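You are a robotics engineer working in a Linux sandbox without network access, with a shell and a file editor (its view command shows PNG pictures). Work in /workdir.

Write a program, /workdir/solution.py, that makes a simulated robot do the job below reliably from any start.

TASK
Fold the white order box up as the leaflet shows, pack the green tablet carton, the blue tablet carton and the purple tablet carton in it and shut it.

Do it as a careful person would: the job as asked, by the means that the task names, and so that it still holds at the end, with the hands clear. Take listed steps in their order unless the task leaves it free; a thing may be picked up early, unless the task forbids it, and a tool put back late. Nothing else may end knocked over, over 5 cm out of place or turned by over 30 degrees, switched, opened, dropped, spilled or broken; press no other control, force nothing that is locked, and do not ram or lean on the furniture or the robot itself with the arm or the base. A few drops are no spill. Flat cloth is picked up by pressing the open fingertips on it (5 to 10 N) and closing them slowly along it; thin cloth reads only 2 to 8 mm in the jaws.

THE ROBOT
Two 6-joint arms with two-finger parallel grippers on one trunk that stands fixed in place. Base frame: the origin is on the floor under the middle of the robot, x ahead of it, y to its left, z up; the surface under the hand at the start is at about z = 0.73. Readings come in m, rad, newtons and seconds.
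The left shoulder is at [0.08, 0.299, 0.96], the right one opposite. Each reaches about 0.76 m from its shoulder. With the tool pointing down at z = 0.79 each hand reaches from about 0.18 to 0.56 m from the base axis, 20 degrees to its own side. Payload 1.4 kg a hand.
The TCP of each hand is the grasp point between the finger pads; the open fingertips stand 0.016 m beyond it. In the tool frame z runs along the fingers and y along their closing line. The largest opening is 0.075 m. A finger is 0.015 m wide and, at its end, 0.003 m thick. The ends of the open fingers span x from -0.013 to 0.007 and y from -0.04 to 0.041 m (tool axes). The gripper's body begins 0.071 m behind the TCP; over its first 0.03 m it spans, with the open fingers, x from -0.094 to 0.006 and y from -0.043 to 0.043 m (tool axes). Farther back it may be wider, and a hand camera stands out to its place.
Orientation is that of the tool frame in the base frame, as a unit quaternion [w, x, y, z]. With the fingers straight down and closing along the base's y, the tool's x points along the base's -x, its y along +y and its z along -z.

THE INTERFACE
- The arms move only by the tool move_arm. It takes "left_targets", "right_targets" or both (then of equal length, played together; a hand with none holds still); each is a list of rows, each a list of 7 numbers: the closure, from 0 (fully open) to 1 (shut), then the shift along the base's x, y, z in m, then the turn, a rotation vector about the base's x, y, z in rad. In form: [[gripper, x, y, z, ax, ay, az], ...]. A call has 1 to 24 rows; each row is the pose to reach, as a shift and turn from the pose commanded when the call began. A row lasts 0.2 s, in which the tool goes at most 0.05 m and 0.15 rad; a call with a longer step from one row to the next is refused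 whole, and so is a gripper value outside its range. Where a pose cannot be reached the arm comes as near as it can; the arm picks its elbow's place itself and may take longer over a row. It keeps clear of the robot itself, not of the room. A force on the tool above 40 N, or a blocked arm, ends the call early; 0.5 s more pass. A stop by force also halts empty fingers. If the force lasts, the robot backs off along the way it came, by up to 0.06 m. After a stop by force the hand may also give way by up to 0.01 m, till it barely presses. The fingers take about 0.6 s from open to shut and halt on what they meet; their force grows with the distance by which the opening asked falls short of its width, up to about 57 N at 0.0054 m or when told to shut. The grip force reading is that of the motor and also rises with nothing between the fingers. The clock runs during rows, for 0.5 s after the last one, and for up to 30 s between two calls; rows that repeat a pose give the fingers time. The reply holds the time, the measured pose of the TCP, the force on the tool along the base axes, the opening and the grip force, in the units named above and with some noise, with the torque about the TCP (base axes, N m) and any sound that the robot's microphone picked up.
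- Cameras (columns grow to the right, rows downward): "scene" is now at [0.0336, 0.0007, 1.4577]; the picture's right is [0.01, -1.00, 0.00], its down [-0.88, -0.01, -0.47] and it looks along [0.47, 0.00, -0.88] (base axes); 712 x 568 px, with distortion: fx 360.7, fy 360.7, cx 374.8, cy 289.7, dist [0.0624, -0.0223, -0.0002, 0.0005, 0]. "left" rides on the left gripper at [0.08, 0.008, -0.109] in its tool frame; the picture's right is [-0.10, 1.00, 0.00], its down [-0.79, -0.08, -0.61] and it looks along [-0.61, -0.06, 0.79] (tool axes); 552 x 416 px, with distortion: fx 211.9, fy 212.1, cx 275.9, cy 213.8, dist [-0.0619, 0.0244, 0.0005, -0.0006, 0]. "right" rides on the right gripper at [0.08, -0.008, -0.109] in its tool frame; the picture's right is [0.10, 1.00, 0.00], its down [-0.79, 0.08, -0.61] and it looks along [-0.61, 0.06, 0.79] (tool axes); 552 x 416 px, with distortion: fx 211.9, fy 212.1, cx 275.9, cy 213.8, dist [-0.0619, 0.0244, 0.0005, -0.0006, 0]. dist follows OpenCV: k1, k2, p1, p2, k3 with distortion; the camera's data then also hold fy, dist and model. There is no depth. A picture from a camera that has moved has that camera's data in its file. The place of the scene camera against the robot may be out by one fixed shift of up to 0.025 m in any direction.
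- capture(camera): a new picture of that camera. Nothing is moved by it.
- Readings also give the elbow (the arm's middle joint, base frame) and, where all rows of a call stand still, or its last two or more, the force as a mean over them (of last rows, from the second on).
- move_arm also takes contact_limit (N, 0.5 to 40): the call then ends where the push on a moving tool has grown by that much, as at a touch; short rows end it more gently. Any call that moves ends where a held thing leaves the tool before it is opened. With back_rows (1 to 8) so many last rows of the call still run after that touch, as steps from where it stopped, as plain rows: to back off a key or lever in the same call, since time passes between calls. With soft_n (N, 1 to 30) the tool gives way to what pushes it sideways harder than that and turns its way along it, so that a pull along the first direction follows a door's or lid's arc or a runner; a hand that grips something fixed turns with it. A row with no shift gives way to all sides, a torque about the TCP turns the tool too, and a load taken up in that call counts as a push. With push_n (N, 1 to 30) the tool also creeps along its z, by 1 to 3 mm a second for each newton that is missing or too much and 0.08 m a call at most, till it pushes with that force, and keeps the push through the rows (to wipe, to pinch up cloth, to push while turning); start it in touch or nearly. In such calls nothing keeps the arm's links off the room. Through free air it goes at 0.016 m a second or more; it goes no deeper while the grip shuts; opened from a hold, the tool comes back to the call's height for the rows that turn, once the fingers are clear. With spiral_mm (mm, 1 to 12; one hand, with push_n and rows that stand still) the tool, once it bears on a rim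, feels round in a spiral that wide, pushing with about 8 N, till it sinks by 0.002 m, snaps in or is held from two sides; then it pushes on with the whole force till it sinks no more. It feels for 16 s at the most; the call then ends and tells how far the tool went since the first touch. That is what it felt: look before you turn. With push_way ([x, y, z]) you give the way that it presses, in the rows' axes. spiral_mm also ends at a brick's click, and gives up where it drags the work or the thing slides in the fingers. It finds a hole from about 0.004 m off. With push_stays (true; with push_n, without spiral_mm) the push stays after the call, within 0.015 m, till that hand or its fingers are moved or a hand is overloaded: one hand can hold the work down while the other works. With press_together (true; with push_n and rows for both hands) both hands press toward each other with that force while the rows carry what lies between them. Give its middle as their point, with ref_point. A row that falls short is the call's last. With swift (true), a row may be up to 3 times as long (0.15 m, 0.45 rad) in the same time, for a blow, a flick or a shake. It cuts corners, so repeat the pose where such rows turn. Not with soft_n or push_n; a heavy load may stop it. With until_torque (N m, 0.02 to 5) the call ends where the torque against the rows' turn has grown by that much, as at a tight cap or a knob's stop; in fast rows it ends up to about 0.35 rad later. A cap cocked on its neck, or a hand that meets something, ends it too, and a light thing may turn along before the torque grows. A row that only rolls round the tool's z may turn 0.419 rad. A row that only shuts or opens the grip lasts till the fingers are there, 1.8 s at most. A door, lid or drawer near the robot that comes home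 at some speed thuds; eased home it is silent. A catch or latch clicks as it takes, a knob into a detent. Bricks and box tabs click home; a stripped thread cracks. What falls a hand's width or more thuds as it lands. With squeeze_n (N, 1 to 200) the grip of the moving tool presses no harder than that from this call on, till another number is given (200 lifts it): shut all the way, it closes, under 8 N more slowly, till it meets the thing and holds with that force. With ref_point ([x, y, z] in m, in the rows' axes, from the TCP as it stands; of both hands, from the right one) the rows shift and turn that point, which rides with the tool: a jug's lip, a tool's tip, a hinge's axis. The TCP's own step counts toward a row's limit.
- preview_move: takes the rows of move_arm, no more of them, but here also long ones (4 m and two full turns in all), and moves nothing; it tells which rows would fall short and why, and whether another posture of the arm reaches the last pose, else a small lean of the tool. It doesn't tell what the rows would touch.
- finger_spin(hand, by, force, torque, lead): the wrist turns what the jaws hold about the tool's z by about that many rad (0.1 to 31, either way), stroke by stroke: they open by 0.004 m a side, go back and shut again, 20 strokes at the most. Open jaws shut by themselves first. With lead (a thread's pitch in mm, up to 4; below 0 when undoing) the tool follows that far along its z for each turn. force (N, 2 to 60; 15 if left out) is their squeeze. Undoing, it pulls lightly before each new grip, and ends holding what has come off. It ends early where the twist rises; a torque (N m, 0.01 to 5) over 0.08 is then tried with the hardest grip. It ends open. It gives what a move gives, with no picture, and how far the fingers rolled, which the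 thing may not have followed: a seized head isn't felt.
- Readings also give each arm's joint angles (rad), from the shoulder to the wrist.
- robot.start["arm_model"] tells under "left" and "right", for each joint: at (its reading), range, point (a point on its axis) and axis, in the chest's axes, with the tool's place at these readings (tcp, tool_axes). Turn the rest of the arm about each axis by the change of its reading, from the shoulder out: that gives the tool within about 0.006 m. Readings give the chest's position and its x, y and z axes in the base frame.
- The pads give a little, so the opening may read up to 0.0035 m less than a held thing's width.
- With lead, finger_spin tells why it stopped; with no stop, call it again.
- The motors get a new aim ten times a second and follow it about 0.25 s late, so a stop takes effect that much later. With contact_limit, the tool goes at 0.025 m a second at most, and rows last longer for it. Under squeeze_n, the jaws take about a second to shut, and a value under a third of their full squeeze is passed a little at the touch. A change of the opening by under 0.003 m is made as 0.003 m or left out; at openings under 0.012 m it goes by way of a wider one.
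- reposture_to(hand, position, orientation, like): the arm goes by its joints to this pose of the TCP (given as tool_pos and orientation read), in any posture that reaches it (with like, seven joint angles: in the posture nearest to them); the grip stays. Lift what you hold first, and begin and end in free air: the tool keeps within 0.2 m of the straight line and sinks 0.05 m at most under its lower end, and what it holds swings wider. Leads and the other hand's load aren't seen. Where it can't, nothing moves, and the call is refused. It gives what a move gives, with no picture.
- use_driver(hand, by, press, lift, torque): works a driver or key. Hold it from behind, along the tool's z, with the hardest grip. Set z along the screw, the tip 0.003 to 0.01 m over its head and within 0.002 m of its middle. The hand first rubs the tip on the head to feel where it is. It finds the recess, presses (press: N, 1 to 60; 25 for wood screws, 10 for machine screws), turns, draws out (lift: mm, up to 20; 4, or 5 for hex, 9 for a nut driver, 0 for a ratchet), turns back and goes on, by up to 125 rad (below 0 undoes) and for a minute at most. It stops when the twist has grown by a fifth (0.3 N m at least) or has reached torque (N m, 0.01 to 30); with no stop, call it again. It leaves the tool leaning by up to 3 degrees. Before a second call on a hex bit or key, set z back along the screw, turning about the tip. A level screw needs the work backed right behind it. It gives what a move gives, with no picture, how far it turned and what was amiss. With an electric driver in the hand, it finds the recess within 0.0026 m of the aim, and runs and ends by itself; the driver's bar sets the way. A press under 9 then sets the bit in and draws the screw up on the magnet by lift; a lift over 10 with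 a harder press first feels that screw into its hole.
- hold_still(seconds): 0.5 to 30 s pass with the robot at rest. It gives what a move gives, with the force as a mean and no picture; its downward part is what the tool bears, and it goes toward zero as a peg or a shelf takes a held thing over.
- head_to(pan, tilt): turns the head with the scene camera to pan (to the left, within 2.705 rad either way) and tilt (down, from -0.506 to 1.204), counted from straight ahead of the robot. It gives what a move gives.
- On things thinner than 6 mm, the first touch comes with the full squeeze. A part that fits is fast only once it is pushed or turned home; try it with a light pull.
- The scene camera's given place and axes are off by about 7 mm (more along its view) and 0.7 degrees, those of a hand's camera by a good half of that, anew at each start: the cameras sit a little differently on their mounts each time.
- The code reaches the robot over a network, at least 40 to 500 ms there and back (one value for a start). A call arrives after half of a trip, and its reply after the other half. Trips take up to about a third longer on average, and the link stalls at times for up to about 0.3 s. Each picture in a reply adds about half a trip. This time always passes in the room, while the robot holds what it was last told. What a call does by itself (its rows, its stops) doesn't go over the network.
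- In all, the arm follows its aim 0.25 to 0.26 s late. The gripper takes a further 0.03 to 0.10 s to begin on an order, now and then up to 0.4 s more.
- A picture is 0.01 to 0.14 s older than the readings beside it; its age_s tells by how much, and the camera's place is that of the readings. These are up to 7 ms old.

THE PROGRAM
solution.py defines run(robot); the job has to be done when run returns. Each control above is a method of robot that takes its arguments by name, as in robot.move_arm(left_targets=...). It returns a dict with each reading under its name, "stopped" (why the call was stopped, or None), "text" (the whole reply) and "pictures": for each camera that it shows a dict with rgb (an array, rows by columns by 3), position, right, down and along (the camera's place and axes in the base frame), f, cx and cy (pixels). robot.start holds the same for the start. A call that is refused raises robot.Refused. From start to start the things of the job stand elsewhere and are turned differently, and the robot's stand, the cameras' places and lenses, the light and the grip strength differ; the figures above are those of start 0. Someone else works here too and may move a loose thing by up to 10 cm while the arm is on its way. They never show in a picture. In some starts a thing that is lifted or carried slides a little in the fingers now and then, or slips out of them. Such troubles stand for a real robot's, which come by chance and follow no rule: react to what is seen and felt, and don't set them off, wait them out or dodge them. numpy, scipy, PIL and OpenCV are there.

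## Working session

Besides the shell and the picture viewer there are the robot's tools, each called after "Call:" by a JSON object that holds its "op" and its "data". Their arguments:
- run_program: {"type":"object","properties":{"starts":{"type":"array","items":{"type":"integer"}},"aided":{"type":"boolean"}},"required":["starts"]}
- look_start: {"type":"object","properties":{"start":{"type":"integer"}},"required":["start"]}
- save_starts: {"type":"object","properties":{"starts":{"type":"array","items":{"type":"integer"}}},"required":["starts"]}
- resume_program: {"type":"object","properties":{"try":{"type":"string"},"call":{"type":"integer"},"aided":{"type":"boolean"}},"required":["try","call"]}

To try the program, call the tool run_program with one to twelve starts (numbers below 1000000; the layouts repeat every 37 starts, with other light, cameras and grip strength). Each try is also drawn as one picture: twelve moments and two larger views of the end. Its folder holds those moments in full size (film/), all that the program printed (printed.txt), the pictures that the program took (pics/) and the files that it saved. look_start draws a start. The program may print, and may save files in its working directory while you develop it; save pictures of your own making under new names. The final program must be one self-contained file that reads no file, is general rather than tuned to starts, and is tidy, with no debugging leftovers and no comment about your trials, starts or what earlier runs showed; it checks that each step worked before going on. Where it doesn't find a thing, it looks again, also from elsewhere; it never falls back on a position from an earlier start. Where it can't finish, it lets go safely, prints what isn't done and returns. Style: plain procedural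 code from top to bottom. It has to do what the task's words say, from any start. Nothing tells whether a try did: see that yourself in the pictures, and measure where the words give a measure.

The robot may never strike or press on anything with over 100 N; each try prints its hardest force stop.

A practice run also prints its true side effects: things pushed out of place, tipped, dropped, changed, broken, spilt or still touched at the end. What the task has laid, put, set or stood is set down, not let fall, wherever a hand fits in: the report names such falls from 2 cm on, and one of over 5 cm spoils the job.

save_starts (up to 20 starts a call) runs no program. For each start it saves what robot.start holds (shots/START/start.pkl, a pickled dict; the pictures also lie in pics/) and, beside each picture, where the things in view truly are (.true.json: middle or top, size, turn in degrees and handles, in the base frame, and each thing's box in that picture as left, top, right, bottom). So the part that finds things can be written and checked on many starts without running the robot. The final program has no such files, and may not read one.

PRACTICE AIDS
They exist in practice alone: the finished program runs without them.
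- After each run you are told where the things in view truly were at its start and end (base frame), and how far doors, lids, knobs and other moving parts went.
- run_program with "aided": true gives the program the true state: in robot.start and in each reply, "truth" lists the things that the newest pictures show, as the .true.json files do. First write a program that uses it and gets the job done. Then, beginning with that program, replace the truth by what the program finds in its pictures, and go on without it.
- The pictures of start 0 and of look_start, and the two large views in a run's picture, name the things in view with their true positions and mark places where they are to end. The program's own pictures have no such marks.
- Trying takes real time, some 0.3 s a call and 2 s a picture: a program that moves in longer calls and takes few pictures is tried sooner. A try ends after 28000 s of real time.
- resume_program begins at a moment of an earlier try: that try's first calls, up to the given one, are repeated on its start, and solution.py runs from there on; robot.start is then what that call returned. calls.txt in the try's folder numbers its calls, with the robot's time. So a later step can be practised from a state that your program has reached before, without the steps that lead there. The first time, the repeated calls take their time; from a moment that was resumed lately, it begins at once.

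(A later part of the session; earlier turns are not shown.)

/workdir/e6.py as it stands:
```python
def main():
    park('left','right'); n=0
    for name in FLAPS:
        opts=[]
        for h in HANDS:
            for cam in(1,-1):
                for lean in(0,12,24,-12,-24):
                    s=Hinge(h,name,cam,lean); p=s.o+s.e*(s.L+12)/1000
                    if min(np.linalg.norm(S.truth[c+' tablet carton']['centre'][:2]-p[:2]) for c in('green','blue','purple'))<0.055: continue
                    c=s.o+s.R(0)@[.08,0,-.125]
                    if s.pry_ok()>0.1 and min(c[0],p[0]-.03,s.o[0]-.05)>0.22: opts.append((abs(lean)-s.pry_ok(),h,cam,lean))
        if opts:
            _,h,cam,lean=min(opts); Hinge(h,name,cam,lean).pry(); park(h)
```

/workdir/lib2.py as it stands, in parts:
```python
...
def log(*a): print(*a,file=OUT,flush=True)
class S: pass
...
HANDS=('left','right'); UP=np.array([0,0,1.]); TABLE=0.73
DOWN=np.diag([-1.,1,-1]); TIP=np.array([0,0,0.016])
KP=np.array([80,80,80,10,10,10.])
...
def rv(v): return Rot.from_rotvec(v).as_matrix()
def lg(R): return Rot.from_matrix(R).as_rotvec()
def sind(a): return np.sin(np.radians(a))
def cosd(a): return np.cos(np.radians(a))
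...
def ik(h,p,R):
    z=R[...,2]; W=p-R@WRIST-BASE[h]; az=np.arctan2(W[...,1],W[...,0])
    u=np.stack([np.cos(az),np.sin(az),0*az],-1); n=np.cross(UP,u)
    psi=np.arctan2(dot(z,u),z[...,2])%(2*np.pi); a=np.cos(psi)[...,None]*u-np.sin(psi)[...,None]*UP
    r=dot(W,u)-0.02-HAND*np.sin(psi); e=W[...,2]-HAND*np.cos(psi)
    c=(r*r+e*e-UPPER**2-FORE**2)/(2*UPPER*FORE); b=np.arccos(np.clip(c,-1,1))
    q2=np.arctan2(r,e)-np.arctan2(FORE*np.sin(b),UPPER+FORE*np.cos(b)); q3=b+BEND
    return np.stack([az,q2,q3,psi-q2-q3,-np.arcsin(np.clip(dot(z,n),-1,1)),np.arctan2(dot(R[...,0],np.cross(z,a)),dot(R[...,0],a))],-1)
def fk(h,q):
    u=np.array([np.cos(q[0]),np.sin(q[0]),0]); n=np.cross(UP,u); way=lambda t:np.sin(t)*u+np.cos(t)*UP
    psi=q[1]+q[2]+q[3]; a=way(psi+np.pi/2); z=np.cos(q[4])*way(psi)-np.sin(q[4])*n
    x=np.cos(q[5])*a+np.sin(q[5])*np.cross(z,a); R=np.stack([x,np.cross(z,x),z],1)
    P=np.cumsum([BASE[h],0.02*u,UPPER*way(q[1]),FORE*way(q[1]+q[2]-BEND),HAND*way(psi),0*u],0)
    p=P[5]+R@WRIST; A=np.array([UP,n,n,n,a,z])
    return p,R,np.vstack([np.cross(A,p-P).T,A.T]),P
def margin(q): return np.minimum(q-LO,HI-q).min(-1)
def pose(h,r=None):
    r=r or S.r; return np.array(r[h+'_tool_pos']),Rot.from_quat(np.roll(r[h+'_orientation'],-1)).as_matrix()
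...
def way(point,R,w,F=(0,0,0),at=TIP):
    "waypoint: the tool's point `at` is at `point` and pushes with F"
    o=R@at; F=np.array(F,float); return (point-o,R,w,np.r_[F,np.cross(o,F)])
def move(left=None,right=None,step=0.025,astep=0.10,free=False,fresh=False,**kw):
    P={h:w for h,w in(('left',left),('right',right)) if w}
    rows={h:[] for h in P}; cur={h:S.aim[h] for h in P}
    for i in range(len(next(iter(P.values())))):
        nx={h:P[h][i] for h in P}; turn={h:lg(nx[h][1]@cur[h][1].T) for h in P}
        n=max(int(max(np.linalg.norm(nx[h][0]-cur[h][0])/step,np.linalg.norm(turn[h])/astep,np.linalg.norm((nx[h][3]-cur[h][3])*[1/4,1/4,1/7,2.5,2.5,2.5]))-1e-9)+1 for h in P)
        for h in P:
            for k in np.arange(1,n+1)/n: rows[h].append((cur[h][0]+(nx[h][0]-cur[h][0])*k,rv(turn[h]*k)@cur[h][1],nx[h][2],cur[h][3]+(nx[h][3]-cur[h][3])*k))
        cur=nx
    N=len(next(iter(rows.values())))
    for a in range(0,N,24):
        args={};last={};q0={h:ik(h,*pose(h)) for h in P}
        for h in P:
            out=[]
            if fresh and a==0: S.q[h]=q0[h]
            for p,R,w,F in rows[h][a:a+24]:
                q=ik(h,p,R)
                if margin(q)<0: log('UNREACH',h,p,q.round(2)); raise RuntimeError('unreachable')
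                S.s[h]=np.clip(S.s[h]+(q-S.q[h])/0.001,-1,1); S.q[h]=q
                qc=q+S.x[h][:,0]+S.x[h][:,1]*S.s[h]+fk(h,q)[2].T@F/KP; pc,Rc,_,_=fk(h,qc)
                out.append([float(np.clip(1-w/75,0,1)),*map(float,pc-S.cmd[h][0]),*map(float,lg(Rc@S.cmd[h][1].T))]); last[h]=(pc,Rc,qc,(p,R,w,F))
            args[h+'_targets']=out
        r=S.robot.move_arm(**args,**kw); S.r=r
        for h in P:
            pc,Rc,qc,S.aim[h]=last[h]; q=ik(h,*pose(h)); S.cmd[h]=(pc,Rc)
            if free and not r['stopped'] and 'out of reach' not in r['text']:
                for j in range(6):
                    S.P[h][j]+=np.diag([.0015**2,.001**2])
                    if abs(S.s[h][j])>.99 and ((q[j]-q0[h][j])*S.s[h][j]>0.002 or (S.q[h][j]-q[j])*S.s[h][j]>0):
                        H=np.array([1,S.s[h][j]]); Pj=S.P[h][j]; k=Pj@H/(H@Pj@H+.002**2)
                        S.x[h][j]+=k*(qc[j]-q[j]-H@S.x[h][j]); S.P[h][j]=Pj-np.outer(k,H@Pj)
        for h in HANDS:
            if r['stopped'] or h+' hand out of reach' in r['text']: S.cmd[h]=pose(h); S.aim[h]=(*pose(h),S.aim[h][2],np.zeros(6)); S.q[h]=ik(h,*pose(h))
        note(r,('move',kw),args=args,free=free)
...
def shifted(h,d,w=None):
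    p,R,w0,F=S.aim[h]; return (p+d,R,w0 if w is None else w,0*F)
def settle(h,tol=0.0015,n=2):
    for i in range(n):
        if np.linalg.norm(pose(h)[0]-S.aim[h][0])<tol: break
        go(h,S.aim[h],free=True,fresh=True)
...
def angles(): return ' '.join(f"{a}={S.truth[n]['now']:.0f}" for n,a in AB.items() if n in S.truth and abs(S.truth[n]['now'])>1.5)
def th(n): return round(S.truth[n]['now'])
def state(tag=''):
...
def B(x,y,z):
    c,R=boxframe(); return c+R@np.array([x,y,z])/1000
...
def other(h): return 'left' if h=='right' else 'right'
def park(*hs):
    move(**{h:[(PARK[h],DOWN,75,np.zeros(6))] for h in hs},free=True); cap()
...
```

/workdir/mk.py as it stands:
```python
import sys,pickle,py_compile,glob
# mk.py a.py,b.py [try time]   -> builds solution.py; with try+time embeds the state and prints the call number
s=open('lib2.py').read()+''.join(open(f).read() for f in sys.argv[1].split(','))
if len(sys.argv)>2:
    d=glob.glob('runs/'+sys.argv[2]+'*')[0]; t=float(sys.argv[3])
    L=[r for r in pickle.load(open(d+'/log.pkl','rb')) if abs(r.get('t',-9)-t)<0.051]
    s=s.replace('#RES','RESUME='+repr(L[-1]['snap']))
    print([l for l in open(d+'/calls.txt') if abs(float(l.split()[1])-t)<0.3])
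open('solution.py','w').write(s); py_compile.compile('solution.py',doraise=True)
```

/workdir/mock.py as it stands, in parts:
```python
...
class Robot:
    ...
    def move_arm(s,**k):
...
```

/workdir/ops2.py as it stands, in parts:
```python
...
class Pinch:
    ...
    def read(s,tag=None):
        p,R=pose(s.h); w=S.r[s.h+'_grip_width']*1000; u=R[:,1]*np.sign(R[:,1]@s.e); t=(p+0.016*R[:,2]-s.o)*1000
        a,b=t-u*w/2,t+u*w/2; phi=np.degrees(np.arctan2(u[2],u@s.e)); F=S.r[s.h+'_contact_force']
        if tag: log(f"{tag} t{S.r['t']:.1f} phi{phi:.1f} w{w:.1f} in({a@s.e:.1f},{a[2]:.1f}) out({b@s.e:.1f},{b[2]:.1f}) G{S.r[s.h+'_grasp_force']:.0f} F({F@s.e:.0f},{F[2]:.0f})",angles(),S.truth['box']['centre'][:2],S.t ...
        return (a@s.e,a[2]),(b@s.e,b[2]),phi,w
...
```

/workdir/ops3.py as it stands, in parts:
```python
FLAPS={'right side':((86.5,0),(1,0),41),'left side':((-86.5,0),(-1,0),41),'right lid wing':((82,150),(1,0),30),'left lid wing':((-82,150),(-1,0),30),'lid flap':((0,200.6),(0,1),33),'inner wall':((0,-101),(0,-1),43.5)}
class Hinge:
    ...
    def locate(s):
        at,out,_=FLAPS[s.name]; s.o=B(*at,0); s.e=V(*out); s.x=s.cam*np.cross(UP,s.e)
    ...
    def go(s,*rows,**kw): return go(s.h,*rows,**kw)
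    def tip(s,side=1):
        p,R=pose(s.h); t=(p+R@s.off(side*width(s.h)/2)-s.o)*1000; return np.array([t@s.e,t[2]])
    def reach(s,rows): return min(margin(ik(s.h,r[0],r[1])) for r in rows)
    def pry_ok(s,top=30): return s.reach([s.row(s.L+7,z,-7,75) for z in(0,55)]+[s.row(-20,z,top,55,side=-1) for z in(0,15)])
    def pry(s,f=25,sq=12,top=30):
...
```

```bash
cd /workdir && sed -i "s/def th(n): return round(S.truth\[n\]\['now'\])/def th(n): return round(S.truth[n]['now']) if n in S.truth else -99/; s/def margin(q): return np.minimum(q-LO,HI-q).min(-1)/def margin(q): return np.minimum((q-LO)*[1,1,.25,1,1,1],HI-q).min(-1)/" lib2.py && sed -i "s/s.row(-20,z,top,55,side=-1) for z in(0,15)/s.row(s.L-72,z,top,55,side=-1) for z in(0,15)/" ops3.py && python3 mk.py ops3.py,e6.py; for n in 4 10 13 19 32 15; do python3 mock.py $n 2>&1 | tail -3;  cut -c1-60 /tmp/mock/log.txt; done
```

```text
mock ok 25 calls 46 s
right side r x [ 0.35 -0.08] cam [-1.   0.1] lean 0 z0 0.0 s
left side l x [0.36 0.1 ] cam [-1.   0.1] lean 0 z0 -0.0 sli
mock ok 37 calls 70 s
right side r x [ 0.46 -0.01] cam [-1.  -0.1] lean 24 z0 0.0 
left side r x [ 0.48 -0.18] cam [-1.  -0.1] lean 0 z0 0.0 sl
right lid w r x [ 0.31 -0.03] cam [-1.  -0.1] lean 0 z0 0.0 
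mock ok 49 calls 91 s
left side l x [0.47 0.01] cam [-0.2 -1. ] lean -12 z0 -0.0 s
left lid wi r x [ 0.44 -0.13] cam [-0.2 -1. ] lean 0 z0 -0.0
lid flap r x [ 0.35 -0.17] cam [-1.   0.2] lean 0 z0 0.0 sli
inner wall l x [0.4  0.13] cam [-1.   0.2] lean 0 z0 -0.0 sl
mock ok 49 calls 91 s
right side r x [0.42 0.02] cam [-0.9 -0.3] lean 12 z0 0.0 sl
left side r x [ 0.48 -0.14] cam [-0.9 -0.3] lean 0 z0 -0.0 s
right lid w r x [ 0.28 -0.03] cam [-0.9 -0.3] lean -12 z0 0.
left lid wi r x [ 0.33 -0.19] cam [-0.9 -0.3] lean 0 z0 0.0 
mock ok 37 calls 74 s
right side r x [ 0.51 -0.1 ] cam [-1.  -0.3] lean 12 z0 0.0 
left side r x [0.46 0.07] cam [-1.  -0.3] lean 24 z0 0.0 sli
inner wall l x [ 0.39 -0.04] cam [-0.3  1. ] lean 24 z0 -0.0
mock ok 61 calls 115 s
right side r x [ 0.46 -0.17] cam [-0.4 -0.9] lean 0 z0 0.0 s
right lid w r x [ 0.51 -0.03] cam [-0.4 -0.9] lean 24 z0 0.0
left lid wi r x [0.36 0.04] cam [-0.4 -0.9] lean 12 z0 -0.0 
lid flap l x [0.45 0.05] cam [-0.9  0.4] lean 12 z0 0.0 slid
inner wall r x [ 0.34 -0.23] cam [-0.9  0.4] lean 0 z0 0.0 s
```

Call:
{"op": "run_program", "data": {"starts": [4,10,13,19], "aided": true}}

```text
start 4: the program ran to its end; ended at 48 s after 32 calls; force stops 0; side effects: none; picture: runs/023_start4/film.png
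truly, at the start (base frame, m): white order box middle [0.359, 0.01, 0.731], turned -93.0 degrees; green tablet carton middle [0.303, 0.261, 0.738], turned -142.0 degrees; white order box inside top [0.361, 0.01, 0.733], turned -93.0 degrees; blue tablet carton middle [0.516, 0.186, 0.738], turned -15.0 degrees; purple tablet carton middle [0.472, -0.189, 0.738], turned 132.0 degrees; white order box right front ear middle [0.275, -0.093, 0.731], turned to -0.0 degrees (shut 90.0, open 0.0); white order box right side middle [0.354, -0.097, 0.731], turned to 0.0 degrees (shut 90.0, open 0.0); white order box right back ear middle [0.43, -0.1, 0.731], turned to 0.0 degrees (shut 90.0, open 0.0); white order box front wall middle [0.282, 0.014, 0.731], turned to -0.0 degrees (shut 90.0, open 0.0); white order box wall top middle [0.258, 0.015, 0.731], turned to -0.0 degrees (shut 90.0, open 0.0); white order box inner wall middle [0.234, 0.016, 0.731], turned to 0.0 degrees (shut 90.0, open 0.0); white order box back wall middle [0.436, 0.006, 0.731], turned to -0.0 degrees (shut 90.0, open 0.0); white order box left front ear middle [0.286, 0.121, 0.731], turned to -0.0 degrees (shut 90.0, open 0.0); white order box left side middle [0.364, 0.117, 0.731], turned to 0.0 degrees (shut 90.0, open 0.0); white order box right lid wing middle [0.506, -0.094, 0.731], turned to 0.0 degrees (shut 90.0, open 0.0); white order box lid middle [0.508, 0.003, 0.731], turned to -0.0 degrees (shut 90.0, open 0.0)
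truly, at the end (base frame, m): white order box middle [0.361, 0.008, 0.731], turned -93.0 degrees; green tablet carton middle [0.303, 0.261, 0.738], turned -142.0 degrees; white order box inside top [0.363, 0.008, 0.733], turned -93.0 degrees; blue tablet carton middle [0.516, 0.186, 0.738], turned -15.0 degrees; purple tablet carton middle [0.472, -0.189, 0.738], turned 132.0 degrees; grooved post middle [0.393, -0.374, 0.794], turned -90.0 degrees; grooved post middle [0.393, -0.43, 0.794], turned -90.0 degrees; grooved post middle [0.393, -0.486, 0.794], turned -90.0 degrees; peg board middle [0.393, -0.43, 0.744], turned -90.0 degrees; white order box left front ear middle [0.287, 0.117, 0.739], turned to 0.0 degrees (shut 90.0, open 0.0); white order box left side middle [0.366, 0.113, 0.739], turned to 21.3 degrees (shut 90.0, open 0.0); battery middle [0.503, -0.423, 0.755], turned -90.0 degrees; white order box right side middle [0.356, -0.098, 0.738], turned to 17.8 degrees (shut 90.0, open 0.0); white order box right front ear middle [0.277, -0.094, 0.738], turned to -0.0 degrees (shut 90.0, open 0.0); white order box left back ear middle [0.443, 0.109, 0.739], turned to 0.1 degrees (shut 90.0, open 0.0); white order box right back ear middle [0.432, -0.102, 0.738], turned to 0.0 degrees (shut 90.0, open 0.0)
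truly, parts that move: white order box right front ear turns from 90 (shut) to 0 (open) degrees: -0 at the start, -0 to -0 on the way, -0 at the end; white order box right side turns from 90 (shut) to 0 (open) degrees: 0 at the start, 0 to 44.1 on the way, 17.8 at the end; white order box right back ear turns from 90 (shut) to 0 (open) degrees: 0 at the start, 0 to 0.1 on the way, 0 at the end; white order box front wall turns from 90 (shut) to 0 (open) degrees: -0 at the start, -0 to 0.2 on the way, 0.2 at the end; white order box wall top turns from 90 (shut) to 0 (open) degrees: -0 at the start, -0 to -0 on the way, -0 at the end; white order box inner wall turns from 90 (shut) to 0 (open) degrees: 0 at the start, 0 to 0 on the way, -0 at the end; white order box back wall turns from 90 (shut) to 0 (open) degrees: -0 at the start, -0 to 0.2 on the way, 0 at the end; white order box left front ear turns from 90 (shut) to 0 (open) degrees: -0 at the start, -0 to -0 on the way, 0 at the end

start 10: the program ran to its end; ended at 75 s after 47 calls; force stops 0; side effects: none; picture: runs/023_start10/film.png
truly, at the start (base frame, m): white order box middle [0.471, -0.092, 0.731], turned 96.0 degrees; green tablet carton middle [0.333, 0.162, 0.738], turned -123.0 degrees; white order box inside top [0.469, -0.092, 0.733], turned 96.0 degrees; blue tablet carton middle [0.219, 0.185, 0.738], turned 126.0 degrees; purple tablet carton middle [0.344, -0.271, 0.738], turned -149.0 degrees; white order box left back ear middle [0.407, -0.206, 0.731], turned to 0.0 degrees (shut 90.0, open 0.0); white order box left lid wing middle [0.331, -0.205, 0.731], turned to 0.0 degrees (shut 90.0, open 0.0); white order box left side middle [0.483, -0.198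, 0.731], turned to 0.0 degrees (shut 90.0, open 0.0); white order box back wall middle [0.394, -0.1, 0.731], turned to -0.0 degrees (shut 90.0, open 0.0); white order box lid middle [0.323, -0.108, 0.731], turned to -0.0 degrees (shut 90.0, open 0.0); white order box right back ear middle [0.383, 0.006, 0.731], turned to 0.0 degrees (shut 90.0, open 0.0); white order box right side middle [0.459, 0.015, 0.731], turned to 0.0 degrees (shut 90.0, open 0.0); grooved post middle [0.343, -0.474, 0.794], turned -90.0 degrees; white order box right lid wing middle [0.309, -0.012, 0.731], turned to 0.0 degrees (shut 90.0, open 0.0); white order box lid flap middle [0.256, -0.116, 0.731], turned to 0.0 degrees (shut 90.0, open 0.0); white order box left front ear middle [0.561, -0.189, 0.731], turned to -0.0 degrees (shut 90.0, open 0.0)
truly, at the end (base frame, m): white order box middle [0.471, -0.088, 0.732], turned 97.0 degrees; green tablet carton middle [0.333, 0.162, 0.738], turned -123.0 degrees; white order box inside top [0.47, -0.088, 0.733], turned 97.0 degrees; blue tablet carton middle [0.219, 0.185, 0.738], turned 126.0 degrees; purple tablet carton middle [0.344, -0.271, 0.738], turned -149.0 degrees; grooved post middle [0.343, -0.474, 0.794], turned -90.0 degrees; white order box left lid wing middle [0.332, -0.202, 0.732], turned to 0.0 degrees (shut 90.0, open 0.0); white order box left back ear middle [0.407, -0.203, 0.732], turned to 0.3 degrees (shut 90.0, open 0.0); grooved post middle [0.343, -0.53, 0.794], turned -90.0 degrees; white order box left side middle [0.483, -0.195, 0.732], turned to 0.2 degrees (shut 90.0, open 0.0); white order box lid middle [0.323, -0.105, 0.731], turned to 0.1 degrees (shut 90.0, open 0.0); white order box lid flap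 middle [0.256, -0.113, 0.732], turned to 0.2 degrees (shut 90.0, open 0.0); white order box back wall middle [0.394, -0.097, 0.732], turned to -0.1 degrees (shut 90.0, open 0.0); peg board middle [0.343, -0.53, 0.744], turned -90.0 degrees; battery middle [0.453, -0.523, 0.755], turned -90.0 degrees; grooved post middle [0.343, -0.586, 0.794], turned -90.0 degrees
truly, parts that move: white order box left back ear turns from 90 (shut) to 0 (open) degrees: 0 at the start, 0 to 0.3 on the way, 0.3 at the end; white order box left lid wing turns from 90 (shut) to 0 (open) degrees: 0 at the start, 0 to 0 on the way, 0 at the end; white order box left side turns from 90 (shut) to 0 (open) degrees: 0 at the start, 0 to 9.1 on the way, 0.2 at the end; white order box back wall turns from 90 (shut) to 0 (open) degrees: -0 at the start, -0.1 to 0.5 on the way, -0.1 at the end; white order box lid turns from 90 (shut) to 0 (open) degrees: -0 at the start, -0.3 to 0.1 on the way, 0.1 at the end; white order box right back ear turns from 90 (shut) to 0 (open) degrees: 0 at the start, 0 to 0.4 on the way, 0.4 at the end; white order box right side turns from 90 (shut) to 0 (open) degrees: 0 at the start, 0 to 9.2 on the way, 1 at the end; white order box right lid wing turns from 90 (shut) to 0 (open) degrees: 0 at the start, 0 to 37.5 on the way, 13.5 at the end

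start 13: the program ran to its end; ended at 19 s after 14 calls; force stops 0; side effects: none; picture: runs/023_start13/film.png
truly, at the start (base frame, m): white order box middle [0.382, 0.03, 0.731], turned 170.0 degrees; green tablet carton middle [0.351, 0.243, 0.738], turned 105.0 degrees; white order box inside top [0.381, 0.028, 0.733], turned 170.0 degrees; blue tablet carton middle [0.487, 0.234, 0.738], turned -141.0 degrees; purple tablet carton middle [0.524, -0.239, 0.738], turned -83.0 degrees; white order box lid middle [0.356, -0.117, 0.731], turned to -0.0 degrees (shut 90.0, open 0.0); white order box inner wall middle [0.403, 0.152, 0.731], turned to 0.0 degrees (shut 90.0, open 0.0); white order box right lid wing middle [0.26, -0.103, 0.731], turned to 0.0 degrees (shut 90.0, open 0.0); white order box wall top middle [0.399, 0.129, 0.731], turned to -0.0 degrees (shut 90.0, open 0.0); white order box front wall middle [0.395, 0.106, 0.731], turned to -0.0 degrees (shut 90.0, open 0.0); white order box lid flap middle [0.344, -0.184, 0.731], turned to 0.0 degrees (shut 90.0, open 0.0); white order box right front ear middle [0.29, 0.126, 0.731], turned to -0.0 degrees (shut 90.0, open 0.0); white order box back wall middle [0.368, -0.046, 0.731], turned to -0.0 degrees (shut 90.0, open 0.0); white order box right back ear middle [0.263, -0.027, 0.731], turned to 0.0 degrees (shut 90.0, open 0.0); white order box left lid wing middle [0.451, -0.136, 0.731], turned to 0.0 degrees (shut 90.0, open 0.0); white order box right side middle [0.276, 0.048, 0.731], turned to 0.0 degrees (shut 90.0, open 0.0)
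truly, at the end (base frame, m): white order box middle [0.38, 0.029, 0.731], turned 170.0 degrees; green tablet carton middle [0.351, 0.243, 0.738], turned 105.0 degrees; white order box inside top [0.379, 0.027, 0.733], turned 170.0 degrees; blue tablet carton middle [0.487, 0.234, 0.738], turned -141.0 degrees; purple tablet carton middle [0.524, -0.239, 0.738], turned -83.0 degrees; white order box left side middle [0.484, 0.011, 0.737], turned to 16.9 degrees (shut 90.0, open 0.0); white order box left front ear middle [0.497, 0.089, 0.737], turned to 0.2 degrees (shut 90.0, open 0.0); white order box left back ear middle [0.471, -0.064, 0.737], turned to 0.3 degrees (shut 90.0, open 0.0); white order box front wall middle [0.392, 0.105, 0.731], turned to 0.0 degrees (shut 90.0, open 0.0); white order box back wall middle [0.367, -0.047, 0.732], turned to 0.0 degrees (shut 90.0, open 0.0); white order box wall top middle [0.396, 0.129, 0.731], turned to -0.0 degrees (shut 90.0, open 0.0); white order box inner wall middle [0.4, 0.152, 0.731], turned to -0.0 degrees (shut 90.0, open 0.0); white order box left lid wing middle [0.45, -0.137, 0.732], turned to -0.0 degrees (shut 90.0, open 0.0); grooved post middle [0.393, -0.424, 0.794], turned -90.0 degrees; white order box lid middle [0.355, -0.118, 0.732], turned to -0.1 degrees (shut 90.0, open 0.0); white order box right side middle [0.274, 0.047, 0.732], turned to 0.1 degrees (shut 90.0, open 0.0)
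truly, parts that move: white order box lid turns from 90 (shut) to 0 (open) degrees: -0 at the start, -0.1 to -0 on the way, -0.1 at the end; white order box inner wall turns from 90 (shut) to 0 (open) degrees: 0 at the start, 0 to 0 on the way, -0 at the end; white order box right lid wing turns from 90 (shut) to 0 (open) degrees: 0 at the start, 0 to 0 on the way, 0 at the end; white order box wall top turns from 90 (shut) to 0 (open) degrees: -0 at the start, -0 to -0 on the way, -0 at the end; white order box front wall turns from 90 (shut) to 0 (open) degrees: -0 at the start, -0 to 0.1 on the way, 0 at the end; white order box lid flap turns from 90 (shut) to 0 (open) degrees: 0 at the start, 0 to 0 on the way, 0 at the end; white order box right front ear turns from 90 (shut) to 0 (open) degrees: -0 at the start, -0 to -0 on the way, -0 at the end; white order box back wall turns from 90 (shut) to 0 (open) degrees: -0 at the start, -0 to 0.1 on the way, 0 at the end

start 19: the program ran to its end; ended at 92 s after 60 calls; force stops 0; side effects: none; picture: runs/023_start19/film.png
truly, at the start (base frame, m): white order box middle [0.448, -0.062, 0.731], turned 109.0 degrees; green tablet carton middle [0.465, 0.147, 0.738], turned -99.0 degrees; white order box inside top [0.447, -0.062, 0.733], turned 109.0 degrees; blue tablet carton middle [0.281, 0.147, 0.738], turned -48.0 degrees; purple tablet carton middle [0.275, -0.292, 0.738], turned 58.0 degrees; white order box right back ear middle [0.341, 0.014, 0.731], turned to 0.0 degrees (shut 90.0, open 0.0); white order box right side middle [0.413, 0.04, 0.731], turned to 0.0 degrees (shut 90.0, open 0.0); white order box right lid wing middle [0.273, -0.02, 0.731], turned to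 0.0 degrees (shut 90.0, open 0.0); white order box lid middle [0.307, -0.11, 0.731], turned to -0.0 degrees (shut 90.0, open 0.0); white order box lid flap middle [0.243, -0.132, 0.731], turned to 0.0 degrees (shut 90.0, open 0.0); white order box right front ear middle [0.488, 0.065, 0.731], turned to -0.0 degrees (shut 90.0, open 0.0); white order box back wall middle [0.375, -0.087, 0.731], turned to -0.0 degrees (shut 90.0, open 0.0); white order box left lid wing middle [0.336, -0.203, 0.731], turned to 0.0 degrees (shut 90.0, open 0.0); white order box left back ear middle [0.411, -0.188, 0.731], turned to 0.0 degrees (shut 90.0, open 0.0); white order box left side middle [0.483, -0.163, 0.731], turned to 0.0 degrees (shut 90.0, open 0.0); white order box front wall middle [0.521, -0.036, 0.731], turned to -0.0 degrees (shut 90.0, open 0.0)
truly, at the end (base frame, m): white order box middle [0.444, -0.047, 0.732], turned 109.0 degrees; green tablet carton middle [0.465, 0.147, 0.738], turned -99.0 degrees; white order box inside top [0.442, -0.047, 0.733], turned 109.0 degrees; blue tablet carton middle [0.281, 0.147, 0.738], turned -48.0 degrees; purple tablet carton middle [0.275, -0.292, 0.738], turned 58.0 degrees; grooved post middle [0.343, -0.424, 0.794], turned -90.0 degrees; white order box left lid wing middle [0.33, -0.186, 0.736], turned to 19.1 degrees (shut 90.0, open 0.0); grooved post middle [0.343, -0.48, 0.794], turned -90.0 degrees; white order box left back ear middle [0.404, -0.17, 0.74], turned to 0.5 degrees (shut 90.0, open 0.0); peg board middle [0.343, -0.48, 0.744], turned -90.0 degrees; grooved post middle [0.343, -0.536, 0.794], turned -90.0 degrees; battery middle [0.453, -0.473, 0.755], turned -90.0 degrees; white order box left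 side middle [0.477, -0.146, 0.74], turned to 25.0 degrees (shut 90.0, open 0.0); white order box lid flap middle [0.238, -0.116, 0.732], turned to 0.3 degrees (shut 90.0, open 0.0); white order box lid middle [0.302, -0.094, 0.731], turned to 0.1 degrees (shut 90.0, open 0.0); white order box back wall middle [0.37, -0.071, 0.732], turned to -0.2 degrees (shut 90.0, open 0.0)
truly, parts that move: white order box right back ear turns from 90 (shut) to 0 (open) degrees: 0 at the start, 0 to 0.4 on the way, 0.4 at the end; white order box right side turns from 90 (shut) to 0 (open) degrees: 0 at the start, 0 to 0.5 on the way, 0.5 at the end; white order box right lid wing turns from 90 (shut) to 0 (open) degrees: 0 at the start, 0 to 12.3 on the way, 7.6 at the end; white order box lid turns from 90 (shut) to 0 (open) degrees: -0 at the start, -0.1 to 0.2 on the way, 0.1 at the end; white order box lid flap turns from 90 (shut) to 0 (open) degrees: 0 at the start, 0 to 0.3 on the way, 0.3 at the end; white order box right front ear turns from 90 (shut) to 0 (open) degrees: -0 at the start, -0 to -0 on the way, 0 at the end; white order box back wall turns from 90 (shut) to 0 (open) degrees: -0 at the start, -0.2 to 0.3 on the way, -0.2 at the end; white order box left lid wing turns from 90 (shut) to 0 (open) degrees: 0 at the start, 0 to 36.8 on the way, 19.1 at the end
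```

```bash
cd /workdir && cut -c1-260 runs/023_start*/log.txt
```

```text
   STOP 20.9 stopped in row 4 (right hand): the arm was blocked (hand on something outside); the comman []
right side r x [ 0.46 -0.01] cam [-1.  -0.1] lean 24 z0 0.6 slid 45.5,1.4 w66 G10 [5 th9 w61 G11 ri-20] [15 th1 w48 G0 ri-20] [30 th1 w34 G0 ri-15] rest 1 
left side r x [ 0.48 -0.17] cam [-1.  -0.1] lean 0 z0 0.7 slid 37.2,1.2 w73 G10 [5 th9 w73 G7 ri-33] [15 th0 w59 G0 ri-31] [30 th0 w44 G0 ri-31] rest 0 
right lid w r x [ 0.31 -0.03] cam [-1.  -0.1] lean 0 z0 0.7 slid 34.1,1.3 w69 G13 [5 th16 w68 G9 ri-37] [15 th38 w64 G8 ri-37] [30 th14 w51 G0 ri-37] rest 14 
   STOP 19.2 stopped in row 4 (left hand): the arm was blocked (hand on something outside); the command []
^^^^^^^^^^^^^^^^^^^^^^^^^^^^^^^^^^^^^^^^^^^^^^^^^^^^^^^^^^^^^^^^
  File "solution.py", line 139, in go
    def go(s,*rows,**kw): return go(s.h,*rows,**kw)
                                 ~~^^^^^^^^^^^^^^^^
  File "solution.py", line 95, in go
    def go(h,*ways,**kw): return move(**{h:list(ways)},**kw)
                                 ~~~~^^^^^^^^^^^^^^^^^^^^^^^
  File "solution.py", line 79, in move
    r=S.robot.move_arm(**args,**kw); S.r=r
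           ~~~~~~~~~~~~^^
Refused: row 1 steps farther than a row can; nothing moved

right side r x [0.42 0.02] cam [-0.9 -0.3] lean 12 z0 -1.6 slid 44.7,-0.8 w65 G3 [5 th0 w56 G0 ri-23] [15 th0 w43 G0 ri-23] [30 th0 w29 G0 ri-23] rest 0 
left side r x [ 0.47 -0.14] cam [-0.9 -0.3] lean 0 z0 -0.4 slid 41.2,0.4 w73 G8 [5 th11 w72 G13 ri-32] [15 th30 w70 G9 ri-32] [30 th57 w60 G7 ri-29] rest 25 
right lid w r x [ 0.28 -0.02] cam [-0.9 -0.3] lean -12 z0 2.2 slid 31.5,3.4 w66 G5 [5 th12 w65 G10 ri-35] [15 th8 w57 G0 ri-35] [30 th8 w42 G0 ri-35] rest 8 
left lid wi r x [ 0.33 -0.17] cam [-0.9 -0.3] lean 0 z0 -0.8 slid 31.9,-0.6 w74 G10 [5 th12 w73 G8 ri-39] [15 th37 w70 G7 ri-39] [30 th19 w55 G0 ri-40] rest 19 
right side r x [ 0.35 -0.08] cam [-1.   0.1] lean 0 z0 0.0 slid 37.8,0.6 w64 G0 [5 th4 w62 G12 ri-23] [15 th21 w61 G7 ri-23] [30 th44 w54 G6 ri-22] rest 18 
left side l x [0.36 0.1 ] cam [-1.   0.1] lean 0 z0 -0.4 slid 32.5,0.4 w67 G8 [5 th9 w66 G14 ri-33] [15 th27 w64 G12 ri-33] [30 th47 w52 G6 ri-27] rest 21 
```

```bash
cd /workdir && cat > an3.py <<'E'
import pickle,sys,os,glob,numpy as np
os.chdir('/tmp/mock'); exec(open('/workdir/lib2.py').read())
for d in sorted(glob.glob('/workdir/runs/02[13]_*')):
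    L=pickle.load(open(d+'/log.pkl','rb')); prev=None
    for i,r in enumerate(L):
        if 'args' not in r: continue
        h=[k for k in r['args']][0].split('_')[0]
        e=np.linalg.norm(r['cmd'][h][0]-pose(h,r)[0]); dq=ik(h,*r['cmd'][h])-ik(h,*pose(h,r))
        if r['stopped']:
            print(d[-11:],r['t'],'STOP',r['stopped'][:70]); pc,Rc=prev['cmd'][h]
            for row in r['args'][h+'_targets']: p=pc+row[1:4]; R=rv(row[4:])@Rc; print('    ',((p-pose(h,r)[0])*1000).round(),(ik(h,p,R)-ik(h,*pose(h,r))).round(3))
        elif e>0.055 and '023' in d: print(d[-11:],r['t'],round(e,3),dq.round(3),r[h+'_contact_force'])
        prev=r
E
python3 an3.py
```

```text
021_start10 54.8 STOP stopped in row 4 (right hand): the force on the tool passed its limit 
     [-11. -11. -38.] [ 0.002  0.108  0.034 -0.11   0.045  0.009]
     [-11. -11. -38.] [ 0.002  0.108  0.034 -0.11   0.045  0.009]
     [-12. -16. -36.] [-0.009  0.089  0.059 -0.126  0.044 -0.02 ]
     [-12. -16. -36.] [-0.009  0.089  0.059 -0.126  0.044 -0.02 ]
023_start10 12.7 0.119 [-0.005  0.13   0.087  0.11  -0.015 -0.009] [0.2, -0.3, 20.5]
023_start10 15.0 0.12 [ 0.003  0.156  0.075  0.06  -0.089  0.039] [-1.6, -1.7, 26.7]
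023_start10 16.9 0.111 [-0.011  0.123  0.072  0.104 -0.077  0.004] [0.7, 1.6, 22.3]
023_start10 18.9 0.123 [-0.006  0.12   0.077  0.159 -0.003  0.002] [0.3, 0.1, 21.6]
023_start10 20.9 STOP stopped in row 4 (right hand): the arm was blocked (hand on something 
     [-92. -61. -80.] [ 0.069  0.141 -0.032  0.38   0.219 -0.061]
     [-94. -66. -81.] [ 0.042  0.129  0.015  0.333  0.179 -0.041]
     [-96. -71. -83.] [ 0.014  0.122  0.057  0.283  0.137 -0.039]
     [-97. -75. -86.] [-0.015  0.12   0.095  0.23   0.094 -0.036]
023_start10 23.3 0.125 [-0.001  0.147  0.074  0.113 -0.06   0.007] [-0.4, -1.2, 26.9]
023_start10 38.7 0.067 [ 0.001  0.135  0.025 -0.111 -0.019  0.003] [-2.0, -1.1, 26.5]
023_start10 40.5 0.066 [-0.006  0.114  0.047 -0.112  0.104 -0.025] [0.8, 2.8, 25.8]
023_start10 41.9 0.067 [ 0.007  0.124  0.046 -0.114  0.095  0.022] [-1.6, -0.6, 26.2]
023_start10 43.3 0.069 [ 0.001  0.126  0.041 -0.132  0.013  0.027] [-1.6, 0.0, 25.6]
023_start10 44.7 0.083 [-0.     0.117  0.054 -0.21  -0.092  0.056] [-2.7, -0.1, 25.9]
023_start10 46.5 0.057 [-0.007  0.1    0.046 -0.129 -0.005 -0.012] [1.6, 0.8, 21.9]
023_start13 12.8 0.12 [-0.002  0.139  0.072  0.075 -0.18  -0.023] [0.9, -0.6, 22.2]
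023_start13 14.6 0.116 [ 0.003  0.157  0.062 -0.029 -0.191 -0.015] [-6.6, 3.1, 26.8]
023_start13 16.0 0.107 [-0.006  0.117  0.075  0.03  -0.193 -0.01 ] [2.4, -0.4, 22.7]
023_start13 17.3 0.131 [-0.008  0.118  0.089  0.137 -0.167  0.007] [3.1, -0.6, 22.9]
023_start13 19.2 STOP stopped in row 4 (left hand): the arm was blocked (hand on something o
     [-82.  70. -98.] [ 0.023  0.216 -0.166  0.552 -0.071  0.018]
     [ -95.   75. -100.] [ 0.013  0.182 -0.072  0.47  -0.08   0.024]
     [-108.   80. -103.] [ 0.003  0.156  0.017  0.385 -0.09   0.053]
     [-121.   84. -107.] [-0.007  0.138  0.099  0.297 -0.101  0.074]
023_start19 12.8 0.09 [-0.01   0.126  0.061  0.026  0.005 -0.013] [0.2, 2.9, 22.8]
023_start19 15.1 0.096 [ 0.     0.146  0.063 -0.02  -0.094  0.035] [-1.3, -1.7, 25.9]
023_start19 16.6 0.083 [-0.002  0.117  0.062  0.006 -0.045  0.   ] [-0.5, 0.7, 22.0]
023_start19 17.9 0.09 [-0.003  0.113  0.068  0.041  0.026 -0.026] [0.3, 1.1, 20.9]
023_start19 19.4 0.116 [-0.006  0.138  0.076  0.058  0.147 -0.067] [-0.9, 0.4, 23.5]
023_start19 21.4 0.103 [0.008 0.147 0.066 0.03  0.026 0.012] [-1.3, -1.4, 24.3]
023_start19 36.6 0.083 [ 0.008  0.145  0.063 -0.111 -0.013  0.01 ] [-1.2, -0.7, 26.4]
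023_start19 38.3 0.085 [ 0.     0.146  0.062 -0.107  0.108 -0.014] [-1.9, 0.6, 28.0]
023_start19 40.2 0.07 [ 0.01   0.131  0.039 -0.074  0.078  0.029] [-2.8, -1.7, 23.6]
023_start19 42.1 0.079 [ 0.012  0.139  0.053 -0.101 -0.004  0.056] [-1.3, -1.2, 24.4]
023_start19 43.8 0.091 [ 0.006  0.14   0.046 -0.144 -0.126  0.08 ] [1.0, -0.2, 23.1]
023_start19 45.5 0.065 [-0.003  0.11   0.059 -0.109 -0.006 -0.001] [1.0, 0.2, 23.4]
023_start19 62.0 0.059 [ 0.004  0.109  0.033 -0.228 -0.012 -0.004] [-0.6, -4.4, 26.9]
023_start19 66.2 0.067 [-0.001  0.108  0.036 -0.15   0.168 -0.072] [-0.6, -0.5, 26.7]
023_start19 68.0 0.055 [ 0.008  0.113  0.026 -0.172  0.064 -0.005] [-0.9, -1.5, 25.1]
/023_start4 13.3 0.058 [-0.007  0.09   0.057 -0.039  0.103 -0.023] [1.7, 5.3, 22.3]
/023_start4 14.7 0.06 [ 0.013  0.122  0.033 -0.038  0.13   0.043] [0.2, -3.0, 24.0]
/023_start4 16.1 0.06 [ 0.014  0.123  0.045 -0.133  0.062  0.065] [0.4, -3.0, 25.5]
/023_start4 18.0 0.084 [ 0.008  0.127  0.043 -0.263 -0.029  0.085] [1.4, 0.4, 25.6]
/023_start4 37.3 0.056 [-0.009  0.113  0.04  -0.072 -0.113 -0.024] [-0.2, 2.6, 24.9]
/023_start4 39.4 0.056 [-0.009  0.117  0.04  -0.138 -0.039 -0.046] [-1.2, 2.4, 24.8]
/023_start4 41.5 0.077 [-0.006  0.112  0.035 -0.253  0.062 -0.07 ] [-0.6, 2.6, 23.9]
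```

```bash
cd /workdir
python3 - <<'E'
s=open('/workdir/lib2.py').read()
a=s.index("    N=len(next(iter(rows.values())))"); b=s.index("        r=S.robot.move_arm(")
s=s[:a]+'''    plan=[]; at={h:S.cmd[h] for h in P}; q0={h:ik(h,*pose(h)) for h in P}
    if fresh: S.q.update(q0)
    for i in range(len(next(iter(rows.values())))):
        to={}
        for h in P:
            p,R,w,F=rows[h][i]; q=ik(h,p,R)
            if margin(q)<0: log('UNREACH',h,p,q.round(2)); raise RuntimeError('unreachable')
            S.s[h]=np.clip(S.s[h]+(q-S.q[h])/0.001,-1,1); S.q[h]=q
            to[h]=fk(h,q+S.x[h][:,0]+S.x[h][:,1]*S.s[h]+fk(h,q)[2].T@F/KP)[:2]
        turn={h:lg(to[h][1]@at[h][1].T) for h in P}
        n=max(int(max(np.linalg.norm(to[h][0]-at[h][0])/.048,np.linalg.norm(turn[h])/.145))+1 for h in P)
        plan+=[{h:(at[h][0]+(to[h][0]-at[h][0])*k,rv(turn[h]*k)@at[h][1],rows[h][i]) for h in P} for k in np.arange(1,n+1)/n]; at=to
    for a in range(0,len(plan),24):
        part=plan[a:a+24]; final=a+24>=len(plan)
        args={h+'_targets':[[float(np.clip(1-x[h][2][2]/75,0,1)),*map(float,x[h][0]-S.cmd[h][0]),*map(float,lg(x[h][1]@S.cmd[h][1].T))] for x in part] for h in P}
'''+s[b:]
s=s.replace("pc,Rc,qc,S.aim[h]=last[h]; q=ik(h,*pose(h)); S.cmd[h]=(pc,Rc)","pc,Rc,S.aim[h]=part[-1][h]; q=ik(h,*pose(h)); qc=ik(h,pc,Rc); S.cmd[h]=(pc,Rc)")
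s=s.replace("if free and not r['stopped']","if free and final and not r['stopped']")
s=s.replace("def pose(h,r=None):",'''def balls(h,p,R,w):
    "spheres (centres, radii) that cover the hand, the wrist and the forearm"
    y=w/2000; own=[(-.003,s*(y+.002),.009,.008) for s in(1,-1)]+[(-.012,s*(y+.005),-.015,.016) for s in(1,-1)]+[(-.028,s*(y+.004),-.05,.028) for s in(1,-1)]
    own=np.array(own+[(x,s*.02,-.09,.032) for x in(-.068,-.02) for s in(1,-1)]+[(-.044,0,-.125,.036),(-.044,0,-.166,.04),(.085,0,-.118,.032),(.035,0,-.115,.022)])
    C=p[...,None,:]+np.einsum('...ij,kj->...ki',R,own[:,:3]); q=ik(h,p,R)
    u=np.stack([np.cos(q[...,0]),np.sin(q[...,0]),0*q[...,0]],-1); way=lambda t:np.sin(t)[...,None]*u+np.cos(t)[...,None]*UP
    psi=q[...,1:4].sum(-1); W=C[...,11,:]; P4=W-HAND*way(psi); f=way(q[...,1]+q[...,2]-BEND)
    arm=np.stack([W-.04*way(psi+np.pi/2),P4,P4-.06*f,P4-.12*f,P4-.18*f],-2)
    return np.concatenate([C,arm],-2),np.r_[own[:,3],.038,.042,.04,.04,.04]
def gap(A,B):
    (a,ra),(b,rb)=A,B; b=b.reshape(-1,3); rb=np.tile(rb,len(b)//len(rb))
    return (np.linalg.norm(a[...,None,:]-b,axis=-1)-ra[:,None]-rb).min((-1,-2))
def room(A):
    a,r=A; return np.minimum(np.maximum(a[...,0]-r-.168,a[...,2]-r-.89).min(-1),(a[...,6:,2]-r[6:]-TABLE).min(-1))
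def pose(h,r=None):''')
open('/workdir/lib2.py','w').write(s)
s=open('/workdir/ops3.py').read()
s=s[:s.index("    def pry_ok")]
s+='''    def lift(s,N=10,top=38,phi=-8,w=60):
        L=s.L; o=[]
        s.go(s.row(L+8,55,phi,w),free=True); s.go(s.row(L+8,8,phi,w),free=True); settle(s.h)
        s.go(s.row(L+8,0,phi,w),s.row(L+8,0,phi,w,(0,-4)),step=0.005); z0=s.tip()[1]
        s.go(s.row(L+8,z0,phi,w,(0,-1.5)),s.row(L,z0,phi,w,(-N,-1.5)),s.row(L,z0,phi,w,(-N,-1.5))); r,z=s.tip(); o.append(f'z0 {z0:.1f} at {r:.1f},{z:.1f}')
        s.go(*[s.row(r-L+L*cosd(t),z0+L*sind(t),phi,w,(-N,1)) for t in np.linspace(0,top,7)[1:]]); a=s.tip(); o.append(f'-> {a.round()} th {th(s.name)}')
        s.go(s.row(*a,phi,w),s.row(L+8,25,phi,w),free=False)
        log(s.name[:11],s.h[0],'x',s.o[:2].round(2),'cam',s.x[:2].round(1),'lean',s.lean,'N',N,*o,'rest',th(s.name), '+'+str(th('wall top')) if s.name=='inner wall' else '')
        return th(s.name)
    def poses(s):
        return [s.row(s.L+8,z,-8,60) for z in(0,55)]+[s.row(s.L+6,0,-20,60),s.row(0,30,0,50),s.row(-22,10,5,40)]
SPOTS={'right side':[(x,y) for x in(-20,-55) for y in(-35,0,35)],'left side':[(x,y) for x in(20,55) for y in(-35,0,35)],
 'right lid wing':[(x,y) for x in(-25,-55) for y in(135,160)],'left lid wing':[(x,y) for x in(25,55) for y in(135,160)],
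 'lid flap':[(x,y) for x in(-55,55) for y in(150,170)],'inner wall':[(x,y) for x in(-55,55) for y in(-75,)]}
def stack(ways): return np.array([w[0] for w in ways]),np.array([w[1] for w in ways])
TURNS=np.array([rv([0,0,a])@rv([0,t,0])@rv([0,0,b-a])@DOWN for t in np.radians([0,15,28,40]) for a in np.radians(np.arange(0,360,30) if t else [0]) for b in np.radians(np.arange(0,360,30))])
def holder(h,spots,busy):
    best=None
    for at in spots:
        p=B(*at,3)-TURNS@TIP; m=np.minimum(margin(ik(h,p,TURNS)),margin(ik(h,p+.06*UP,TURNS))); k=np.flatnonzero(m>.1)
        if len(k)==0: continue
        A=balls(h,p[k],TURNS[k],0); g=gap(A,busy); sc=np.minimum(np.minimum(g,room(A)+.01),.04)+np.minimum(m[k],.3)*.05+TURNS[k,2,2]*-.02; i=sc.argmax()
        if best is None or sc[i]>best[0]: best=(sc[i],g[i],at,TURNS[k[i]])
    return best
def press(h,at,R,F):
    p=B(*at,3); go(h,way(p+.06*UP,R,0),free=True); go(h,way(p+.008*UP,R,0),free=True); settle(h); go(h,way(p,R,0),way(p,R,0,F),step=0.005)
def unpress(h):
    p,R=pose(h); go(h,(np.r_[p[:2],S.aim[h][0][2]],R,0,np.zeros(6))); go(h,shifted(h,.06*UP))
def choose(name,leans=(0,12,24,-12)):
    opts=[]
    for h in HANDS:
        for cam in(1,-1):
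            for lean in leans:
                s=Hinge(h,name,cam,lean); p=s.o+s.e*(s.L+12)/1000
                if min(np.linalg.norm(S.truth[c+' tablet carton']['centre'][:2]-p[:2]) for c in('green','blue','purple'))<0.055: continue
                A=balls(h,*stack(s.poses()),60); m=s.reach(s.poses())
                if m<.1 or room(A).min()<0: continue
                H=holder(other(h),SPOTS[name],A)
                if H and H[1]>.01: opts.append((H[0]+min(m,.3)*.05-abs(lean)*.0007,len(opts),s,H))
    return max(opts)[2:] if opts else (None,None)
'''
open('/workdir/ops3.py','w').write(s)
E
cat > e6.py <<'E'
def main():
    park('left','right'); n=0
    for name in FLAPS:
        s,H=choose(name)
        if s:
            press(other(s.h),H[2],H[3],-18*UP+4*s.e)
            for N in(10,14,7):
                s.locate()
                if s.lift(N)>4: break
            go(s.h,shifted(s.h,.05*UP)); unpress(other(s.h)); park('left','right'); log('    holder',H[2],round(H[1],3),H[3][:,2].round(1))
E
python3 mk.py ops3.py,e6.py; for n in 4 10 13 19 15; do python3 mock.py $n 2>&1 | tail -3;  grep -v "N 14\|N 7" /tmp/mock/log.txt | cut -c1-60 ; done
```

```text
mock ok 101 calls 165 s
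right side r x [ 0.35 -0.08] cam [-1.   0.1] lean 0 N 10 z0 
    holder (-55, -35) 0.041 [-0.2 -0.4 -0.9]
left side l x [0.36 0.1 ] cam [-1.   0.1] lean 0 N 10 z0 -0.
    holder (55, -35) 0.05 [ 0.   0.5 -0.9]
right lid w r x [ 0.5  -0.08] cam [-1.   0.1] lean 24 N 10 z
    holder (-55, 135) 0.047 [ 0.3 -0.6 -0.8]
left lid wi l x [0.51 0.08] cam [-1.   0.1] lean 24 N 10 z0 
    holder (55, 135) 0.046 [ 0.3  0.6 -0.8]
mock ok 76 calls 125 s
right side l x [ 0.46 -0.01] cam [-1.  -0.1] lean 24 N 10 z0
    holder (-55, 35) 0.048 [ 0.   0.5 -0.9]
left side r x [ 0.48 -0.18] cam [-1.  -0.1] lean 0 N 10 z0 0
    holder (55, 35) 0.052 [ 0.2 -0.4 -0.9]
right lid w l x [ 0.31 -0.03] cam [-1.  -0.1] lean 0 N 10 z0
    holder (-55, 135) 0.04 [ 0.   0.5 -0.9]
mock ok 126 calls 218 s
right side l x [0.3  0.05] cam [0.2 1. ] lean 0 N 10 z0 0.0 
    holder (-55, 35) 0.039 [-0.4  0.2 -0.9]
right lid w l x [ 0.28 -0.1 ] cam [0.2 1. ] lean 24 N 10 z0 
    holder (-55, 160) 0.04 [-0.4  0.2 -0.9]
left lid wi r x [ 0.44 -0.13] cam [-0.2 -1. ] lean 0 N 10 z0
    holder (55, 135) 0.027 [ 0.4 -0.2 -0.9]
lid flap r x [ 0.35 -0.17] cam [-1.   0.2] lean -12 N 10 z0 
    holder (55, 150) 0.013 [-0.  -0.6 -0.8]
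inner wall l x [0.4  0.13] cam [-1.   0.2] lean -12 N 10 z0 
    holder (55, -75) 0.018 [ 0.6 -0.  -0.8]
mock ok 105 calls 180 s
right side l x [0.42 0.02] cam [-0.9 -0.3] lean 12 N 10 z0 0
    holder (-55, 35) 0.042 [ 0.2  0.4 -0.9]
left side r x [ 0.48 -0.14] cam [-0.9 -0.3] lean 0 N 10 z0 0
    holder (55, -35) 0.042 [ 0.2 -0.4 -0.9]
right lid w l x [ 0.28 -0.03] cam [0.9 0.3] lean 12 N 10 z0 
    holder (-55, 160) 0.041 [-0.2  0.4 -0.9]
left lid wi r x [ 0.33 -0.19] cam [-0.9 -0.3] lean 0 N 10 z0
    holder (55, 135) 0.037 [-0.  -0.6 -0.8]
mock ok 128 calls 219 s
right side r x [ 0.46 -0.17] cam [-0.4 -0.9] lean 12 N 10 z0
    holder (-55, 35) 0.044 [ 0.2 -0.4 -0.9]
left side l x [ 0.3 -0.1] cam [0.4 0.9] lean 12 N 10 z0 -0.0
    holder (55, -35) 0.044 [-0.2  0.4 -0.9]
left lid wi l x [0.36 0.04] cam [-0.4 -0.9] lean 0 N 10 z0 -
    holder (55, 135) 0.046 [ 0.   0.6 -0.8]
lid flap l x [0.45 0.05] cam [-0.9  0.4] lean 24 N 10 z0 0.0
    holder (55, 150) 0.017 [ 0.   0.6 -0.8]
inner wall r x [ 0.34 -0.23] cam [-0.9  0.4] lean -12 N 10 z
    holder (-55, -75) 0.015 [-0.  -0.6 -0.8]
```

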